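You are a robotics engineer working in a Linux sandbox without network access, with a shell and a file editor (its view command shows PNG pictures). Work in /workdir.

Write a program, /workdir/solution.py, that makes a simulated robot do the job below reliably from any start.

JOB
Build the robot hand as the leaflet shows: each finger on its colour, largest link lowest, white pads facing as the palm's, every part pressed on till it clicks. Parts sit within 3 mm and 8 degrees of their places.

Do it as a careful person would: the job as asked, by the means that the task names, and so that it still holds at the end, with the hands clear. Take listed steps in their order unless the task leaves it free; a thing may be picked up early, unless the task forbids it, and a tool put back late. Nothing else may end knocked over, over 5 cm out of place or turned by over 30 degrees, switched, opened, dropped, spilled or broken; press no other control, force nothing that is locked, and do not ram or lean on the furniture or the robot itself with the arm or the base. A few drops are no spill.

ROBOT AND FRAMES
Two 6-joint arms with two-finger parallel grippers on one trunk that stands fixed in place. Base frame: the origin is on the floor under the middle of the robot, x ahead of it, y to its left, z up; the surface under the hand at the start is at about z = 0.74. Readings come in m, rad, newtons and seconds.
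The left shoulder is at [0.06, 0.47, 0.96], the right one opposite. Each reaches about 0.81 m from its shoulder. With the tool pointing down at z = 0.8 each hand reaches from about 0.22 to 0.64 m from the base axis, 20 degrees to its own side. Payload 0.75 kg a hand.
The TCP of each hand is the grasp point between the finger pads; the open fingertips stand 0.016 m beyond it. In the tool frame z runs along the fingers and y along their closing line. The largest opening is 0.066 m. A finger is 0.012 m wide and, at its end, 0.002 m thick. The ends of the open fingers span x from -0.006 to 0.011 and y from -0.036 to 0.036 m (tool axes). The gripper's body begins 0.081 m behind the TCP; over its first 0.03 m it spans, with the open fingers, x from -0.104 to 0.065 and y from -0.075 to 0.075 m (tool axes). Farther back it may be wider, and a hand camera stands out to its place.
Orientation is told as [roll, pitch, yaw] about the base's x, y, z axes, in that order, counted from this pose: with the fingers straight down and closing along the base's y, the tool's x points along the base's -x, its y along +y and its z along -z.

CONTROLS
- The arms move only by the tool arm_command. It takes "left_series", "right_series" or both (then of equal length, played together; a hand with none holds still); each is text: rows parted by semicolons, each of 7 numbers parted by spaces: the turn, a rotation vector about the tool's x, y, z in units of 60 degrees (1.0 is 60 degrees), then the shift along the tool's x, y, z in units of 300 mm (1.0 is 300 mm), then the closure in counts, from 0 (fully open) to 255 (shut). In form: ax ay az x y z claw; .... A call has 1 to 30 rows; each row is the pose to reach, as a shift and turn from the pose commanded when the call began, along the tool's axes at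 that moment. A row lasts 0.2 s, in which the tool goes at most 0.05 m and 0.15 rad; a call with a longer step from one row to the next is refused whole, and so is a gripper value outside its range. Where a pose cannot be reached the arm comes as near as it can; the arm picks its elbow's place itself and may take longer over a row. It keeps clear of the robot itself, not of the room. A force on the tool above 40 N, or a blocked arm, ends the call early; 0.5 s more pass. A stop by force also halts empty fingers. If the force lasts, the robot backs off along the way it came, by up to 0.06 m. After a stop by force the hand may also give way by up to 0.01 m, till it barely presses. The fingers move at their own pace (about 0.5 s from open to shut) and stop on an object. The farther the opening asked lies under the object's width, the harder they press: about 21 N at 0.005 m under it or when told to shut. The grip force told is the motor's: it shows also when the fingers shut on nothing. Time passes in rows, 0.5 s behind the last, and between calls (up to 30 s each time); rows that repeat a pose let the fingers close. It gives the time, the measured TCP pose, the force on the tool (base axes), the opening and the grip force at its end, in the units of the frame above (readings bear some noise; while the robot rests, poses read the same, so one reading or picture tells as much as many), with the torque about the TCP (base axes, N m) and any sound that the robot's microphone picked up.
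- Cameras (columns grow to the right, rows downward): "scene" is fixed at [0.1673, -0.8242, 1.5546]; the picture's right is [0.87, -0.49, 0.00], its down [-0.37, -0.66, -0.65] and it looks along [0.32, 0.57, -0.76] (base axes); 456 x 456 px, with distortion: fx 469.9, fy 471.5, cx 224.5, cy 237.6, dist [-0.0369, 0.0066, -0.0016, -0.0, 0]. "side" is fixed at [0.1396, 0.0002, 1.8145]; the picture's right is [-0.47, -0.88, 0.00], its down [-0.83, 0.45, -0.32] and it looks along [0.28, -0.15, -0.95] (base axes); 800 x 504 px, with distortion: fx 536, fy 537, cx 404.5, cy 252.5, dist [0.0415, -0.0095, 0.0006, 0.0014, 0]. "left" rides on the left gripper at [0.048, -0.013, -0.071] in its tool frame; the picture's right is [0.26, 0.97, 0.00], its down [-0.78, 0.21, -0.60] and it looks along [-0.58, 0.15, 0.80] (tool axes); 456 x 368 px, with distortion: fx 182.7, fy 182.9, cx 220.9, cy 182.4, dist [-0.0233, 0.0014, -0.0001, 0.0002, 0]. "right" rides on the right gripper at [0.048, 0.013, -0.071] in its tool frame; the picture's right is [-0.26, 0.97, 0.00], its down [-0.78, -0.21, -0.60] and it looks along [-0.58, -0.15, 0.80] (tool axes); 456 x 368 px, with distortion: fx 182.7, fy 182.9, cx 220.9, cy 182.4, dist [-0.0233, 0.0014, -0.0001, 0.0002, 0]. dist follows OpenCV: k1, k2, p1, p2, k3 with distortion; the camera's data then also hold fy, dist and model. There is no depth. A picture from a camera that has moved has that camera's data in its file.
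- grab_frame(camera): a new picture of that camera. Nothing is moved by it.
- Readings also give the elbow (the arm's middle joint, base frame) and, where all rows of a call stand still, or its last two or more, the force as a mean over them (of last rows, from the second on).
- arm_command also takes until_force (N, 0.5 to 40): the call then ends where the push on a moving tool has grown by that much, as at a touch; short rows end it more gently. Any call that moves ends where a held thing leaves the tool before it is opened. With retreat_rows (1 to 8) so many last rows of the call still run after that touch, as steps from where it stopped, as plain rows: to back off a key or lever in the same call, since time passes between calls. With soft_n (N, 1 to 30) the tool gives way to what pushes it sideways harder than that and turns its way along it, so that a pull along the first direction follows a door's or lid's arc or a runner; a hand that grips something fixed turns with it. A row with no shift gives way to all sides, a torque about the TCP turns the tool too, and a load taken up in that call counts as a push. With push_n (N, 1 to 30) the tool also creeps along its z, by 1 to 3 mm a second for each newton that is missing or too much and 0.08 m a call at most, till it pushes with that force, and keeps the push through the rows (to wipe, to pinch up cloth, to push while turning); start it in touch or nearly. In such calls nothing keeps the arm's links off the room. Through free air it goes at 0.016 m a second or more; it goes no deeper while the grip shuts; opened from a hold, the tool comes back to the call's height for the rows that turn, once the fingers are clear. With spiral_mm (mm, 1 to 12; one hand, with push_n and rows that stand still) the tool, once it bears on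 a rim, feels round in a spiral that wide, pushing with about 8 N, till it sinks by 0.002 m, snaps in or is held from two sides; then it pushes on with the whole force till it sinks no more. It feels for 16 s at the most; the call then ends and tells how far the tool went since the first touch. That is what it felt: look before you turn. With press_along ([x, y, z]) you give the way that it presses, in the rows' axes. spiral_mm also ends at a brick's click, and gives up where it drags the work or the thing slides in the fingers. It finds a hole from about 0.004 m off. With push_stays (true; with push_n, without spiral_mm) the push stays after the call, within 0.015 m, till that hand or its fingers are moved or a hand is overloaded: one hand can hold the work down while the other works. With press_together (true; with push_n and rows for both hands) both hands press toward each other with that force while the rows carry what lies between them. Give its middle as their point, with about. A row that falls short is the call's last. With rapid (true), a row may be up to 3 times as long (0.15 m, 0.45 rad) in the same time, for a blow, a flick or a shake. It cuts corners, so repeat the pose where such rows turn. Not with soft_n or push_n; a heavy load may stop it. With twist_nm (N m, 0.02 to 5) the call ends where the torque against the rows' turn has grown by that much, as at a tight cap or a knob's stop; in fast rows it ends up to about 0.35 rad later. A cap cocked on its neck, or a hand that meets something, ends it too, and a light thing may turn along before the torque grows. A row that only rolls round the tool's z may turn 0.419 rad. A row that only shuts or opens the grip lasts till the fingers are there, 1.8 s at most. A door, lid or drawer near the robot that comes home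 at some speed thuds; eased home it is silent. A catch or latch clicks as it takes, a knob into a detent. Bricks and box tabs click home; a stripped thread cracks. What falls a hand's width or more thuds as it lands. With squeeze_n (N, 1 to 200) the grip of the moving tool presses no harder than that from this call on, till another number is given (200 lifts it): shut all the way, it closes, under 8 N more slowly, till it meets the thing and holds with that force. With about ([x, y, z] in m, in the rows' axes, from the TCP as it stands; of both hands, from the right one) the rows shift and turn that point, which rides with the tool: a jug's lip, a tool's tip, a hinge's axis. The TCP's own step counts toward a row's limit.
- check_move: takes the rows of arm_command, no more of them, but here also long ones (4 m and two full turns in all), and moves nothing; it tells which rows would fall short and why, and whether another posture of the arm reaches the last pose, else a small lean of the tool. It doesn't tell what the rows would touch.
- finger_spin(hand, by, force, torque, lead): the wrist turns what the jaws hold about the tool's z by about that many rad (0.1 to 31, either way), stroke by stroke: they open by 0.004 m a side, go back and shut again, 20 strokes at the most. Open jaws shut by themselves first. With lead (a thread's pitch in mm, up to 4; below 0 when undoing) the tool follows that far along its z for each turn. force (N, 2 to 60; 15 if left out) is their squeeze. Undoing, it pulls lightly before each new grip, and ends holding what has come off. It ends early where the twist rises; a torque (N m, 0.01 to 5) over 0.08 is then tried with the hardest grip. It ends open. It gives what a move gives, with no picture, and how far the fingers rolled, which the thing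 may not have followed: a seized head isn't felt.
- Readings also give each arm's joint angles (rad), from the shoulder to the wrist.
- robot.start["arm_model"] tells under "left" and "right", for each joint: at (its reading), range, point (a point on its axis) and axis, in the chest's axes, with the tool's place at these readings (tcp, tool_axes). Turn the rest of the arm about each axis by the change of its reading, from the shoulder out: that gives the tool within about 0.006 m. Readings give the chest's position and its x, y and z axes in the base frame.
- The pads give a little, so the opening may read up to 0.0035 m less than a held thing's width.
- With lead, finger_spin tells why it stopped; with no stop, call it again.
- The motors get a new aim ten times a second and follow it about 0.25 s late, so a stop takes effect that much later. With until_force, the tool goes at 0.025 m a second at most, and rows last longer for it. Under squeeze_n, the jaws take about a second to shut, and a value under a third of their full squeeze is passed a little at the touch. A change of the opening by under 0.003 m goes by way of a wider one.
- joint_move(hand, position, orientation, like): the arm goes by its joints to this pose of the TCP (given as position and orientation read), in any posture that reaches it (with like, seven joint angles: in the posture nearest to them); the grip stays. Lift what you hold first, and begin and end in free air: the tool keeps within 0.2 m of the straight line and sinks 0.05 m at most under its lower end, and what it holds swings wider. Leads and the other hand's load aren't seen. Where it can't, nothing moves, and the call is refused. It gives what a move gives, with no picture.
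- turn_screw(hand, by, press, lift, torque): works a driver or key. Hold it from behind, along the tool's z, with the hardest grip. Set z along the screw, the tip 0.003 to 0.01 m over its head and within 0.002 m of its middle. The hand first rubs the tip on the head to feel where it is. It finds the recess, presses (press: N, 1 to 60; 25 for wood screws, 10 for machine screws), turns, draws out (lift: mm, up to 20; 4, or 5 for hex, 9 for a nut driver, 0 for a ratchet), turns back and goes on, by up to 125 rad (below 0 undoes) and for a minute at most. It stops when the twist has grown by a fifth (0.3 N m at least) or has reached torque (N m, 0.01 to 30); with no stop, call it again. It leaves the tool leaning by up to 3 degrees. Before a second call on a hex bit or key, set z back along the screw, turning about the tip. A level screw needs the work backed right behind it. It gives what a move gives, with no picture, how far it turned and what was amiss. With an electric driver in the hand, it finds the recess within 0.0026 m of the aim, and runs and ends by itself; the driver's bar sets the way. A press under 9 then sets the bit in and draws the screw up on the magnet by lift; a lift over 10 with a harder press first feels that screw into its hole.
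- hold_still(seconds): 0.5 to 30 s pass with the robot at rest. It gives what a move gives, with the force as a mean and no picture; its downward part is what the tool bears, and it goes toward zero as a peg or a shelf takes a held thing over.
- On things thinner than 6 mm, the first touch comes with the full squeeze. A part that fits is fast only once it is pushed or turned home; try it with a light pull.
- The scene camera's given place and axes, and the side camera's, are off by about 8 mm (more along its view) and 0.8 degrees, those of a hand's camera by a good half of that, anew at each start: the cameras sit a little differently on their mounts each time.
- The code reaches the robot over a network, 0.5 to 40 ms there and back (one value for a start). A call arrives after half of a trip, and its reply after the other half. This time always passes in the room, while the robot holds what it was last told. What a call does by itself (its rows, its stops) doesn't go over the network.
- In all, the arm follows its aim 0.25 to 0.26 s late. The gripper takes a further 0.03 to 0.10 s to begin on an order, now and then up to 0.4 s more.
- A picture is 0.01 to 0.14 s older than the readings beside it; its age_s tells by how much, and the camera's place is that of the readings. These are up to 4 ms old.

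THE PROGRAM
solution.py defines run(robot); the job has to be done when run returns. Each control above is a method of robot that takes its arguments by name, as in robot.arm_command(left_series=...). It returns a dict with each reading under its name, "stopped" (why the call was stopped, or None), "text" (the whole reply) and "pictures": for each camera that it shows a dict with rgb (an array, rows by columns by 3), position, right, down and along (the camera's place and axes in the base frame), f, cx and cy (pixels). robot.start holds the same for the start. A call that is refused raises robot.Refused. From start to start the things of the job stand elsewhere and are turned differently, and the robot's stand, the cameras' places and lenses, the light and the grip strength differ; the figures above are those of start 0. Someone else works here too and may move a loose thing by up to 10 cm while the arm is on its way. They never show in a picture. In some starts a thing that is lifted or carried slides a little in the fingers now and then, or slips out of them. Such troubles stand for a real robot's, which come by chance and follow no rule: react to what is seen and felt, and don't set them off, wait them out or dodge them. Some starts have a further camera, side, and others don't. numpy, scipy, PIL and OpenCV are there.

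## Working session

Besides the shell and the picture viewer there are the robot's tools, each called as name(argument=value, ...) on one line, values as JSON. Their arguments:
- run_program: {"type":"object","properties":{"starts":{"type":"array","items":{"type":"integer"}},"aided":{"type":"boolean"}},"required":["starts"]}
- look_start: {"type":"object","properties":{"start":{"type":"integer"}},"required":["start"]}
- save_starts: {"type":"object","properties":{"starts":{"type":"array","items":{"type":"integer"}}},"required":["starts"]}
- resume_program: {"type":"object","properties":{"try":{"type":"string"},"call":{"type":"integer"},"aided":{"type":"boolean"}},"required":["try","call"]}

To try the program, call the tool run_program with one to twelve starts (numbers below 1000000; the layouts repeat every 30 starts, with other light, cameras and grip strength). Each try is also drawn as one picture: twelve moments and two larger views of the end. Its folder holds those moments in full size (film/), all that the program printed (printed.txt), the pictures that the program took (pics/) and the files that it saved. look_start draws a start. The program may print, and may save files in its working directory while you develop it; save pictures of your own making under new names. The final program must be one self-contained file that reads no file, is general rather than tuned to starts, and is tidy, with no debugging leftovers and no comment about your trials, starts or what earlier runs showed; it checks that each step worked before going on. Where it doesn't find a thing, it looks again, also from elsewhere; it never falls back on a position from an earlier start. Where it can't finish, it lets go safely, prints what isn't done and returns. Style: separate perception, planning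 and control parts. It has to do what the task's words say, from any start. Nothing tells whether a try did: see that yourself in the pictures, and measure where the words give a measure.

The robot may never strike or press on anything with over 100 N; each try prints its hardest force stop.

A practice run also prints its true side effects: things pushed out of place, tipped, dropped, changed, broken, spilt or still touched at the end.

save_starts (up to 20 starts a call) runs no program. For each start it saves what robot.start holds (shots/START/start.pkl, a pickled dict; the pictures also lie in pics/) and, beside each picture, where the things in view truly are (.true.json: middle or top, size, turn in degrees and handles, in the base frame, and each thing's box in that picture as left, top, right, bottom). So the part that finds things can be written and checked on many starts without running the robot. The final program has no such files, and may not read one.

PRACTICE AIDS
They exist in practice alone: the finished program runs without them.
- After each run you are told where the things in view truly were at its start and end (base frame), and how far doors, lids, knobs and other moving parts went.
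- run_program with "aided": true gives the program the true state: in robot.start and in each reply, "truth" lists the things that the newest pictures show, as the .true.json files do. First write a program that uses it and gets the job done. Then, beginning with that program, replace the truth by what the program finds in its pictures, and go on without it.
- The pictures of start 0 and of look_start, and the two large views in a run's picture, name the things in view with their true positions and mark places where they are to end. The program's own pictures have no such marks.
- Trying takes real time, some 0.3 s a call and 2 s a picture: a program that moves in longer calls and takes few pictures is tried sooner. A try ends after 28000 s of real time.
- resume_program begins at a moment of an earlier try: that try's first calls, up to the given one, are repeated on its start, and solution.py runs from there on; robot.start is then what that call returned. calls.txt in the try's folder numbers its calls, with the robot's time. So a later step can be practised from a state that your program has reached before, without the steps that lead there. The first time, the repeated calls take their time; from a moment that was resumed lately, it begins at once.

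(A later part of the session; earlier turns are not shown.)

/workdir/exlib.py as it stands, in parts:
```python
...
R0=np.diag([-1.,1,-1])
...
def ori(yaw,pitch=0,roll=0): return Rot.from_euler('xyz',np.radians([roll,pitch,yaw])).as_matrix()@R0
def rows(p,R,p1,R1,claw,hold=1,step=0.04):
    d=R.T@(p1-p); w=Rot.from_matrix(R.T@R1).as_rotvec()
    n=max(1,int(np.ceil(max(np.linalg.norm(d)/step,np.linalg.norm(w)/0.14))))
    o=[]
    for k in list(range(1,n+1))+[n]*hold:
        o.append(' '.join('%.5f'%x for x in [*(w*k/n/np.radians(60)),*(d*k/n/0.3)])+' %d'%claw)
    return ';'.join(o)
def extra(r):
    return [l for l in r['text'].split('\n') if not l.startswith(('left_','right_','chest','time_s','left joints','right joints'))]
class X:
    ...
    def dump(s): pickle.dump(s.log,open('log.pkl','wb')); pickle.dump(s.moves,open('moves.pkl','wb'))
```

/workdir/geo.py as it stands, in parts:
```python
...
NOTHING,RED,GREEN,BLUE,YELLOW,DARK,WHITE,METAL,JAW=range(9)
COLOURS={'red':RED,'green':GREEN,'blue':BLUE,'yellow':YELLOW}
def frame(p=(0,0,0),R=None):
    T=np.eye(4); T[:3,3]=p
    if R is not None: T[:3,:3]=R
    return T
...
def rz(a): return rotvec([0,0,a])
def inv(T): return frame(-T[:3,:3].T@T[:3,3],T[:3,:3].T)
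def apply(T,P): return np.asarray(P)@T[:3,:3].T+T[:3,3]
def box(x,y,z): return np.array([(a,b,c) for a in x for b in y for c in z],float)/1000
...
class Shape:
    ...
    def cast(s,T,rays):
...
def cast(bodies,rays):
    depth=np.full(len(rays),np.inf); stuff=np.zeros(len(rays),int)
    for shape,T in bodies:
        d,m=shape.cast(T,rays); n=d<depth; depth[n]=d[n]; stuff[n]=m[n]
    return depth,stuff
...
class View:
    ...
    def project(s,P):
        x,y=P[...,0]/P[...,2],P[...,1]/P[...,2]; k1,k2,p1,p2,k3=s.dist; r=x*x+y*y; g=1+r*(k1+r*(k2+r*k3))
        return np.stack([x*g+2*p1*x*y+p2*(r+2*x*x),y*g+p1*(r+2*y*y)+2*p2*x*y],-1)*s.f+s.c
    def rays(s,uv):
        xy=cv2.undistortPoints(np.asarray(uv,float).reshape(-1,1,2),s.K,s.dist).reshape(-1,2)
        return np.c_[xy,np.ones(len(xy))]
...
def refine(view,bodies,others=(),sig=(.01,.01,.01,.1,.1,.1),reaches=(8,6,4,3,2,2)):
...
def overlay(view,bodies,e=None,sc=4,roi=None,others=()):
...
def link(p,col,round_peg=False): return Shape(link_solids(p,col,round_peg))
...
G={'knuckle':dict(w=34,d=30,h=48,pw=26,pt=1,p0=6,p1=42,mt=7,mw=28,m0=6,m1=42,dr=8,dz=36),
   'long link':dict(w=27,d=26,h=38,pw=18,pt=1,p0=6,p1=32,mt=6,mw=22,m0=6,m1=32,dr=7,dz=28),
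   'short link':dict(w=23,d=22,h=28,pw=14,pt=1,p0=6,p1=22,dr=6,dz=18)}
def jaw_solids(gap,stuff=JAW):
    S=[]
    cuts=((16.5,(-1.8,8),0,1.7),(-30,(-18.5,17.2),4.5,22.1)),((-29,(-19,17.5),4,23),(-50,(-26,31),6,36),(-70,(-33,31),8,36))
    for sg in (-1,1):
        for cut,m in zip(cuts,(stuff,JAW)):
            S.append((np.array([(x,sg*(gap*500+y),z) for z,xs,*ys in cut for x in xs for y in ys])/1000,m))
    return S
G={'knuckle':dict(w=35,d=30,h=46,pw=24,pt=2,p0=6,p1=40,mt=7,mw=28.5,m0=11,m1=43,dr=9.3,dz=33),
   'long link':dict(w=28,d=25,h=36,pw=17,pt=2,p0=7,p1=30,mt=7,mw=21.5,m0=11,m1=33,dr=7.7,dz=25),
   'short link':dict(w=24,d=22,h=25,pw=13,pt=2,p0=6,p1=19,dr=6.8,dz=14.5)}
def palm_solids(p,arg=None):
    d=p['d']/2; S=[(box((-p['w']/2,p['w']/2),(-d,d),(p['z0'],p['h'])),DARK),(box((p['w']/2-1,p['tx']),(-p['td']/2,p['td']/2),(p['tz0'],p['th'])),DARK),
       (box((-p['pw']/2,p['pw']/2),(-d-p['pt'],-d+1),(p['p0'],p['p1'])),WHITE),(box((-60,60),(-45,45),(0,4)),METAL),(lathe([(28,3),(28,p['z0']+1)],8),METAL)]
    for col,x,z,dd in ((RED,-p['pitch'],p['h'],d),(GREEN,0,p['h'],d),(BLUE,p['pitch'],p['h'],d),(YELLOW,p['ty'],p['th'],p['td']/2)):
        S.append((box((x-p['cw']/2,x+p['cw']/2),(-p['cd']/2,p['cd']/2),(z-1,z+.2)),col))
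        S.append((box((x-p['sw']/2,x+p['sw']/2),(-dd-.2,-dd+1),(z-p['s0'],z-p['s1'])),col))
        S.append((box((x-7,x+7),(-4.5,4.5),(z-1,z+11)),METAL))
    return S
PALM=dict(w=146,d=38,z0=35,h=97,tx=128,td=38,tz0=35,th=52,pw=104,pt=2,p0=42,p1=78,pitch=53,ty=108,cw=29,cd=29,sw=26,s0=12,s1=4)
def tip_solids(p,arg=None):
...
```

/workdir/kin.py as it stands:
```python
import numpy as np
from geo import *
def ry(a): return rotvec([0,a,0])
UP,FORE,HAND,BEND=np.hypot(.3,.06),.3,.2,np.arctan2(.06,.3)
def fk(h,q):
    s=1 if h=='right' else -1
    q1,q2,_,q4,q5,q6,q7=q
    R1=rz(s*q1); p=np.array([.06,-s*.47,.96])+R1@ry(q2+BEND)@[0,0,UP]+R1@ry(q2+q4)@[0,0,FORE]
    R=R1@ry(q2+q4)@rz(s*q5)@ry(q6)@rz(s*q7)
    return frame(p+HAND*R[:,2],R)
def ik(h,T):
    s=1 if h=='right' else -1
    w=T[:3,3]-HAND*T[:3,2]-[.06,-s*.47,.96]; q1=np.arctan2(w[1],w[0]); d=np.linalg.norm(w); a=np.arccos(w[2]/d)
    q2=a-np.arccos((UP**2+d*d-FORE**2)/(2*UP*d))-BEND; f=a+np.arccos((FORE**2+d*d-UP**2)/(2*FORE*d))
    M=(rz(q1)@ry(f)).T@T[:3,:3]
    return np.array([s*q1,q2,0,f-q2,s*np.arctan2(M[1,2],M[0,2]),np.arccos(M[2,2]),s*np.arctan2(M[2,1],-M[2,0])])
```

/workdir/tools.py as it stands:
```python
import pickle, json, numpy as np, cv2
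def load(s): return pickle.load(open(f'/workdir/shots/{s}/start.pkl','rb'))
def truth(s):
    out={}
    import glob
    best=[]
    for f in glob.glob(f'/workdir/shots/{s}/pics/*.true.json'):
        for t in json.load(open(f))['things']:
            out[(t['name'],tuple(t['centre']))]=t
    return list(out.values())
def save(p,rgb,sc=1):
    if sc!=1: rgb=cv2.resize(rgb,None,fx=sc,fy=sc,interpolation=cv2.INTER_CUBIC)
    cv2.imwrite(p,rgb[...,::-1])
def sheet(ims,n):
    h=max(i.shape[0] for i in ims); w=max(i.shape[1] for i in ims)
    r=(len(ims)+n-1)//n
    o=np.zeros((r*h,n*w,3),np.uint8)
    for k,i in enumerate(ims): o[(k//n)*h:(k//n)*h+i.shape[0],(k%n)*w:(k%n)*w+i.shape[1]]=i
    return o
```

```bash
cd /workdir; python3 - <<'E'
s=open('geo.py').read()
s=s.replace("PALM=dict(w=146,d=38,z0=35,h=97,tx=128,td=38,tz0=35,th=52,pw=104,pt=2,p0=42,p1=78,pitch=53,ty=108,cw=29,cd=29,sw=26,s0=12,s1=4)",
"PALM=dict(w=144.2,d=39.7,z0=28.5,h=95,tx=126.4,td=36.1,tz0=32.2,th=52.5,pw=100.3,pt=2.5,p0=35.4,p1=73.4,pitch=52,ty=107.7,cw=28.4,cd=28.4,sw=26.4,s0=15.5,s1=5.7)").replace("box((-60,60),(-45,45),(0,4))","box((-70,70),(-48,48),(0,4))")
open('geo.py','w').write(s)
E
cat > proto.py <<'E'
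HE={h:frame([.048,s*.0127,-.0707],Rotation.from_matrix([[-s*.256,-.7758,-.5768],[.9667,-s*.2055,-s*.1527],[0,-.5966,.8025]]).as_matrix()) for h,s in (('left',-1),('right',1))}
def rv(R): return Rotation.from_matrix(R).as_rotvec()
def show(T): return str((1000*T[:3,3]).round(1))+str(np.degrees(rv(T[:3,:3])).round(1))
LOG=[]
class Arm:
    def __init__(s,robot,h):
        s.robot,s.h,s.r=robot,h,robot.start; s.dR=np.eye(3); s.dp=np.zeros(3); s.claw=0; s.eye=HE[h]
    def calib(s):
        v=s.look(); sh=Shape(jaw_solids(s.gap(),DARK)); best=None
        for d in ((0,0,0),(4,0,0),(-4,0,0),(0,4,0),(0,-4,0)):
            T=inv(HE[s.h])@frame(np.array(d)/1000)
            M,e=refine(v,[(sh,T)],sig=(.005,.005,.005,.004,.004,.004),reaches=(12,12,8,6,4,3,2,2)); sc=(e['wt']*(np.abs(e['res'])<1)*e['g']).sum()
            if best is None or sc>best[0]: best=sc,M@T
        s.eye=inv(best[1]); print('eye',show(HE[s.h]@best[1]))
    def gap(s): return s.r[s.h+'_finger_gap']
    def pose(s):
        p,R=pose(s.r,s.h); return frame(p+s.dp,s.dR@R)
    def setpose(s,T):
        p,R=pose(s.r,s.h); s.dp=T[:3,3]-p; s.dR=T[:3,:3]@R.T
    def call(s,rows_,**k):
        s.r=s.robot.arm_command(**{s.h+'_series':rows_},**k); x=extra(s.r)
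        if x or k: print('   ',s.r['time_s'],x,s.r[s.h+'_ft_force'],s.gap())
    def go(s,T,step=.04,hold=1,**k):
        p,R=pose(s.r,s.h); s.call(rows(p,R,T[:3,3]-s.dp,s.dR.T@T[:3,:3],s.claw,hold,step),**k)
    def err(s,T): P=s.pose(); return frame(P[:3,3]-T[:3,3],P[:3,:3]@T[:3,:3].T)
    def settle(s,T,tol=.0008,n=6):
        out=[]
        for _ in range(n):
            s.go(T); E=s.err(T); out.append(show(E))
            if np.linalg.norm(E[:2,3])<tol and abs(E[2,3])<2*tol and np.linalg.norm(rv(E[:3,:3]))<.012: break
        print('  settle',' '.join(out))
    def grip(s,claw,**k): s.claw=claw; s.call(';'.join(['0 0 0 0 0 0 %d'%claw]*3),**k)
    def look(s,tag=''):
        r=s.robot.grab_frame(camera=s.h); s.truth=r.get('truth'); v=View(r['pictures'][s.h])
        LOG.append(dict(cam=s.h,tag=tag,pic=r['pictures'][s.h],truth=s.truth,eye=s.eye,pose=s.pose(),read={k:v for k,v in s.r.items() if k not in('pictures','truth','text')})); return v
    def jaws(s): return [(Shape(jaw_solids(s.gap())),inv(s.eye))]
    def up(s): return s.pose()[:3,:3].T@[0,0,1]
def fitpart(a,sh,W,col,tag):
    v=a.look(tag); C=a.pose()@a.eye; T=inv(C)@W
    if col!=WHITE: T=blobinit(v,sh,T,col)
    M,e=refine(v,[(sh,T)],a.jaws(),sig=(.01,.01,.01,.05,.05,.05),reaches=(12,10,8,6,4,3,2,2)); T=M@T
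    a.setpose(W@inv(T)@inv(a.eye)); print(' part fit',show(frame(a.dp,a.dR)),np.median(np.abs(e['res'])).round(2),len(e['res']))
    cv2.imwrite('o%03d.png'%len(LOG),overlay(v,[(sh,T)],e,3,70)[...,::-1])
def blobinit(v,s,T,col):
    m=((v.signal[...,col]>.12)&(v.signal[...,1:].argmax(2)==col-1)).astype(np.uint8); n,lab,st,ce=cv2.connectedComponentsWithStats(m)
    T=T.copy(); u=v.project(apply(T,s.centre)); k=1+np.argmin(np.linalg.norm(ce[1:]-u,axis=1)+1e3*(st[1:,4]<300))
    for _ in range(3):
        u=v.project(apply(T,s.centre)); g=np.mgrid[-70:70:2,-70:70:2].reshape(2,-1).T+u
        mm=s.cast(T,v.rays(g))[1]==col; c=apply(T,s.centre)
        T[:3,3]+=(v.rays(ce[k])[0]-v.rays(g[mm].mean(0))[0])*c[2]
    return T
def fitboth(a,sh,held,built,tag,wide=False):
    v=a.look(tag); C=a.pose()@a.eye; H=inv(a.eye)@held; B=[(s,inv(C)@W) for s,W in built]
    M,e=refine(v,[(sh,H)],a.jaws(),sig=(.004,.004,.004,.05,.05,.05),reaches=(8,6,4,3,2,2)); H=M@H
    M2,e2=refine(v,B,a.jaws()+[(sh,H)],sig=(.01,.01,.01,.04,.04,.04),reaches=(16,12,8,6,4,3,2,2) if wide else (6,4,3,2,2))
    a.setpose(C@inv(M2)@inv(a.eye)); held=a.eye@H
    print(' held',show(held@frame(R=R0)),np.median(np.abs(e['res'])).round(2),len(e['res']),'palm',show(frame(a.dp,a.dR)),np.median(np.abs(e2['res'])).round(2),len(e2['res']))
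    cv2.imwrite('o%03d.png'%len(LOG),overlay(v,[(sh,H)]+[(s,M2@T) for s,T in B],None,3,others=a.jaws())[:750,200:1150,::-1])
    return held
def lift(T,z): return frame((0,0,z))@T
def run(robot):
    l=Arm(robot,'left'); a=Arm(robot,'right'); l.go(frame([.3,.45,1.0],ori(0))); a.calib()
    truth={t['name']:t for t in robot.start['truth']}
    PW=frame([.4254,-.1536,.74],rz(-np.pi/2)); built=[(Shape(palm_solids(PALM)),PW)]
    for name,yaw,pitch,sock in JOBS:
        col,kind=name.split(' ',1); col=COLOURS[col]; t=truth[name]; g=G[kind]; sh=link(g,col,kind=='short link')
        W=frame([*t['centre'][:2],.74],rz(np.radians(t['yaw'])))@frame((0,-.0025 if 'mt' in g else .001,0))
        grasp=frame((0,0,g['h']*.00042),ori(yaw+90,pitch))@frame((-.003,0,-.0145))
        a.claw=0; a.go(frame(a.pose()[:3,3]*[1,1,0]+[0,0,.98],a.pose()[:3,:3])); a.go(lift(W@grasp,.2)); a.go(lift(W@grasp,.06)); fitpart(a,sh,W,col,'hover')
        a.settle(lift(W@grasp,.03),.002); fitpart(a,sh,W,col,'hover'); a.settle(W@grasp)
        a.grip(255); print('gap',a.gap(),a.r['right_finger_force'])
        held=inv(a.pose())@W; print('expected held',show(held@frame(R=R0)))
        a.go(lift(a.pose(),.2)); S=PW@frame(np.array(sock)/1000)
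        a.go(frame((S@inv(held))[:3,3]*[1,1,0]+[0,0,.98],(S@inv(held))[:3,:3]))
        a.go(lift(S@inv(held),.04)); held=fitboth(a,sh,held,built,'over',True)
        a.settle(lift(S@inv(held),.016)); held=fitboth(a,sh,held,built,'over')
        print('off',show(inv(S)@a.pose()@held))
        a.settle(lift(S@inv(held),.014)); held=fitboth(a,sh,held,built,'over')
        print('off',show(inv(S)@a.pose()@held))
        a.call(';'.join(['0 0 0 0 0 0 255']*5),push_n=20,spiral_mm=4,press_along=list(-a.up()))
        print('by reading',show(inv(S)@a.pose()@held)); held=fitboth(a,sh,held,built,'pressed'); print('off',show(inv(S)@a.pose()@held))
        a.grip(int(255*(1-(a.gap()+.012)/.066))); held=fitboth(a,sh,inv(a.pose())@S,built,'released'); print('off',show(inv(S)@a.pose()@held))
        a.go(lift(a.pose(),.05)); built.append((sh,S)); a.look('after'); print([t for t in a.truth if t['name']==name])
    pickle.dump(LOG,open('log.pkl','wb'))
E
cat exlib.py geo.py proto.py > solution.py; echo "JOBS=[('blue knuckle',90,0,(52,0,95)),('red knuckle',180,0,(-52,0,95))]" >> solution.py
sed -i "s/^JOBS.*/JOBS=[('blue knuckle',90,0,(52,0,95)),('red knuckle',90,-15,(-52,0,95))]/" solution.py
```

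```text
(no output)
```

```bash
cd /workdir; python3 - <<'E'
s=open('proto.py').read()
s=s.replace("    def err(s,T)","""    def travel(s,T):
        q0=ik(s.h,s.pose()); q1=ik(s.h,T); n=int(np.abs(q1-q0).max()/1.2)+1
        for k in range(1,n+1): s.go(fk(s.h,q0+(q1-q0)*k/n),hold=0)
    def err(s,T)""")
s=s.replace("a.go(lift(W@grasp,.2))","a.travel(lift(W@grasp,.2))").replace("a.go(frame((S@inv(held))","a.travel(frame((S@inv(held))")
open('proto.py','w').write(s)
E
cat > mk.sh <<'E'
cat exlib.py geo.py kin.py proto.py | grep -v "^from geo" > solution.py; echo "JOBS=$1" >> solution.py
E
bash mk.sh "[('blue knuckle',0,0,(52,0,95)),('red knuckle',90,-15,(-52,0,95))]"
```

```text
(no output)
```

run_program(starts=[0], aided=true)

```text
start 0: the program ran to its end; ended at 102 s after 74 calls; force stops 0; side effects: none; picture: runs/006_start0/film.png
truly, at the start (base frame, m): red knuckle middle [0.316, -0.108, 0.768], turned 91.0 degrees; red long link middle [0.409, -0.369, 0.763], turned -165.0 degrees; red short link middle [0.322, -0.478, 0.758], turned -147.0 degrees; fingertip middle [0.375, 0.035, 0.755], turned -175.0 degrees; green knuckle middle [0.507, 0.212, 0.768], turned 69.0 degrees; green long link middle [0.268, -0.248, 0.763], turned -65.0 degrees; green short link middle [0.555, 0.082, 0.758], turned -100.0 degrees; fingertip middle [0.336, -0.565, 0.755], turned -128.0 degrees; blue knuckle middle [0.492, -0.323, 0.768], turned 162.0 degrees; blue long link middle [0.573, -0.105, 0.763], turned -73.0 degrees; blue short link middle [0.365, 0.08, 0.758], turned -134.0 degrees; fingertip middle [0.25, -0.129, 0.755], turned 157.0 degrees; yellow knuckle middle [0.452, 0.055, 0.768], turned -32.0 degrees; yellow long link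 middle [0.502, -0.517, 0.763], turned 13.0 degrees; yellow short link middle [0.26, -0.078, 0.758], turned 88.0 degrees; fingertip middle [0.546, -0.014, 0.755], turned -15.0 degrees
truly, at the end (base frame, m): red knuckle middle [0.298, -0.015, 0.77], turned -18.0 degrees; red long link middle [0.409, -0.369, 0.763], turned -165.0 degrees; red short link middle [0.322, -0.478, 0.758], turned -147.0 degrees; fingertip middle [0.375, 0.035, 0.755], turned -175.0 degrees; green knuckle middle [0.507, 0.212, 0.768], turned 69.0 degrees; green long link middle [0.268, -0.248, 0.763], turned -65.0 degrees; green short link middle [0.555, 0.082, 0.758], turned -100.0 degrees; fingertip middle [0.336, -0.565, 0.755], turned -128.0 degrees; blue knuckle middle [0.427, -0.212, 0.864], turned -90.0 degrees; blue long link middle [0.573, -0.105, 0.763], turned -73.0 degrees; blue short link middle [0.365, 0.08, 0.758], turned -134.0 degrees; fingertip middle [0.25, -0.129, 0.755], turned 157.0 degrees; yellow knuckle middle [0.452, 0.055, 0.768], turned -32.0 degrees; yellow long link middle [0.502, -0.517, 0.763], turned 13.0 degrees; yellow short link middle [0.26, -0.078, 0.758], turned 88.0 degrees; fingertip middle [0.546, -0.014, 0.755], turned -15.0 degrees
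[0.8 0.6 3.6][ 0.2 -0.3  0. ] [-0.   0.3  1.3][ 0.3 -0.4  0. ]
 held [ 2.8  0.2 31.7][-0.5  0.7 90.1] 0.3 192 palm [1.  2.6 1.8][-1.8  0.6 -0.4] 0.2 446
off [-0.3  0.2 15.5][ 0.4  0.1 -0. ]
    41.6 ['the right tool went since the first touch: [0.0003, -0.0002, -0.006]', 'heard: snap', 'stopped in row 5 (right hand): it sank and bears again, or is held from two sides; the commanded pose is now the measured one'] [-2.1, -0.4, 4.5] 0.0344
by reading [ 0.1  0.6 -0.8][ 0.1  0.2 -0.2]
 held [ 3.   0.2 31.5][-0.1  1.3 90.6] 0.37 191 palm [0.8 2.8 1.5][-1.8  0.6 -0.4] 0.21 428
off [-0.1  0.2 -0.9][-0.5  0.3 -0.6]
 held [ 3.   0.1 31.5][-0.9  0.1 90.4] 0.26 205 palm [0.9 2.9 1.5][-1.8  0.6 -0.4] 0.21 412
off [-0.1  0.3 -0.8][ 0.8  0.  -0.4]
[{'name': 'blue knuckle', 'centre': [0.427, -0.212, 0.864], 'size': [0.035, 0.039, 0.057], 'yaw': -90.0, 'tilt': 0, 'foot_top_z': [0.835, 0.892]}]
 part fit [ 5.7 -3.3  6.8][-2.  1. -1.] 0.18 163
  settle [ 0.  -0.1 -0.8][ 0.2  0.2 -0.5]
 part fit [ 4.2 -2.3  6.1][-2.4 -0.1 -0.3] 0.21 224
  settle [-1.9 -0.2  0.9][-0.3 -0.2  0.5] [-1.1 -2.6 -3.1][-0.5  0.4  0. ] [ 0.3 -0.2 -1.7][-0.1  0.2  0.1] [ 0.8  0.4 -2.1][0.1 0.1 0.1] [ 0.7 -0.7 -1.5][-0.2 -0.1 -0.5] [ 0.7 -0.4 -1.5][-0.2 -0.  -0.2]
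gap 0.0383 21.4
expected held [ 8.  -0.3 31.7][ -23.7   -0.2 -178.4]
 held [ 7.8  2.1 30.3][ -24.7    1.  -178.1] 0.24 241 palm [-0.9  3.1 -0.5][-2.7  0.5 -0.1] 0.12 177
  settle [ 0.5 -0.1  0.1][ 0.2 -0.1  0.1]
 held [ 7.9  2.3 30.2][ -24.8    0.6 -178. ] 0.29 243 palm [ 0.   2.9 -0.2][-2.5  1.4  0.1] 0.09 122
off [ 0.3  0.7 16.6][-1.1  0.3  0.1]
  settle [ 1.2 -1.5 -2.5][-0.1  0.6 -0.3] [-0.4 -0.7 -3.8][-0.3  0.2  0.1] [-1.6 -0.2 -4.2][-0.4  0.3 -0.1] [-1.6 -0.5 -3.8][-0.2  0.  -0.1] [-2.4 -0.9 -3.4][-0.2  0.2  0.5] [-0.1  0.3  1.4][-0.2  0.1  0.2]
 held [ 7.8  2.3 30.2][ -24.7    0.6 -178. ] 0.26 242 palm [ 0.2  2.8 -0.5][-2.4  1.4 -0. ] 0.07 158
off [-0.1  0.1 15.1][-0.1 -0.1  0.1]
    97.1 ['the right tool went since the first touch: [0.0029, 0.0022, -0.0008]'] [1.9, 4.6, 10.6] 0.0383
by reading [-8.6 10.1 10.3][1.6 2.5 0.1]
 held [ 8.6  2.5 29.6][ -29.5   -0.5 -177.4] 0.34 243 palm [-0.1  3.8 -1. ][-2.7  2.1  0.4] 0.09 120
off [-8.5  9.2 10.2][ 0.2 -0.9  0.7]
 held [17.  11.1 36.1][ -28.3   -2.  -177.2] 0.91 238 palm [ 0.2  3.7 -1.2][-2.7  2.2  0.3] 0.08 64
off [-2.7  1.4  1.3][-0.8 -0.1  0.3]
[{'name': 'red knuckle', 'centre': [0.298, -0.015, 0.77], 'size': [0.035, 0.039, 0.057], 'yaw': -18.0, 'tilt': 67, 'foot_top_z': [0.739, 0.801]}]
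```

```bash
cd /workdir; head -14 runs/006_start0/printed.txt | cut -c1-260; python3 -c "
from tools import *
import glob
fs=sorted(glob.glob('runs/006_start0/o*.png')); print(fs)
save('v/a.png',sheet([cv2.imread(f'runs/006_start0/o{n:03d}.png')[...,::-1] for n in (6,7,14,15)],2),0.9)
"
```

```text
eye [-2.8 -1.  -3.6][-0.1  0.1  0.2]
 part fit [-0.2 -1.3  2.9][-1.1  1.2  0.5] 0.3 140
  settle [-0.6 -0.5  0.4][-0.4  0.   0.3]
 part fit [0.7 1.1 3.6][-3.   1.7  0.7] 0.34 180
  settle [ 1.5  0.5 -0.6][ 0.2 -0.   0. ] [-0.5 -0.3 -2.2][ 0.2  0.3 -0. ] [-1.9 -1.8 -3.3][-0.2  0.4  0. ] [-2.2 -1.9 -3.3][-0.1  0.4 -0.5] [-2.2 -1.6 -3.1][-0.2  0.4 -0.3] [ 1.5  0.2 -0.3][ 0.  -0.2 -0. ]
gap 0.0344 20.6
expected held [ 1.7 -1.6 33.4][ 0.1 -0.3 90.4]
 held [ 2.6  0.4 31.9][-0.9  1.3 89.9] 0.31 192 palm [0.5 2.3 1.2][-1.6  0.8 -0.5] 0.19 408
  settle [-0.2 -3.2 -3.7][-0.1  0.9 -0.4] [-0.8 -0.8 -3.6][-0.2  0.5 -0. ] [ 0.4  0.1 -2.4][-0.6 -0.1 -0. ] [-0.4  1.8 -2. ][-0.   0.1  0.4] [ 0.1  0.6 -1.7][ 0.2  0.2 -0. ] [-0.6 -1.7  0.9][-0.1 -0.1 -0. ]
 held [ 2.8  0.3 31.7][-0.6  0.9 90. ] 0.29 193 palm [0.9 2.6 1.6][-1.8  0.6 -0.5] 0.18 440
off [ 1.6 -0.1 17.6][ 0.3 -0.6 -0.1]
  settle [0.6 1.6 4.1][ 0.2 -0.5 -0.2] [0.3 1.4 4. ][ 0.3 -0.3  0.3] [0.8 0.6 3.6][ 0.2 -0.3  0. ] [-0.   0.3  1.3][ 0.3 -0.4  0. ]
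 held [ 2.8  0.2 31.7][-0.5  0.7 90.1] 0.3 192 palm [1.  2.6 1.8][-1.8  0.6 -0.4] 0.2 446
off [-0.3  0.2 15.5][ 0.4  0.1 -0. ]
['runs/006_start0/o002.png', 'runs/006_start0/o003.png', 'runs/006_start0/o004.png', 'runs/006_start0/o005.png', 'runs/006_start0/o006.png', 'runs/006_start0/o007.png', 'runs/006_start0/o008.png', 'runs/006_start0/o010.png', 'runs/006_start0/o011.png', 'runs/006_start0/o012.png', 'runs/006_start0/o013.png', 'runs/006_start0/o014.png', 'runs/006_start0/o015.png', 'runs/006_start0/o016.png']
```

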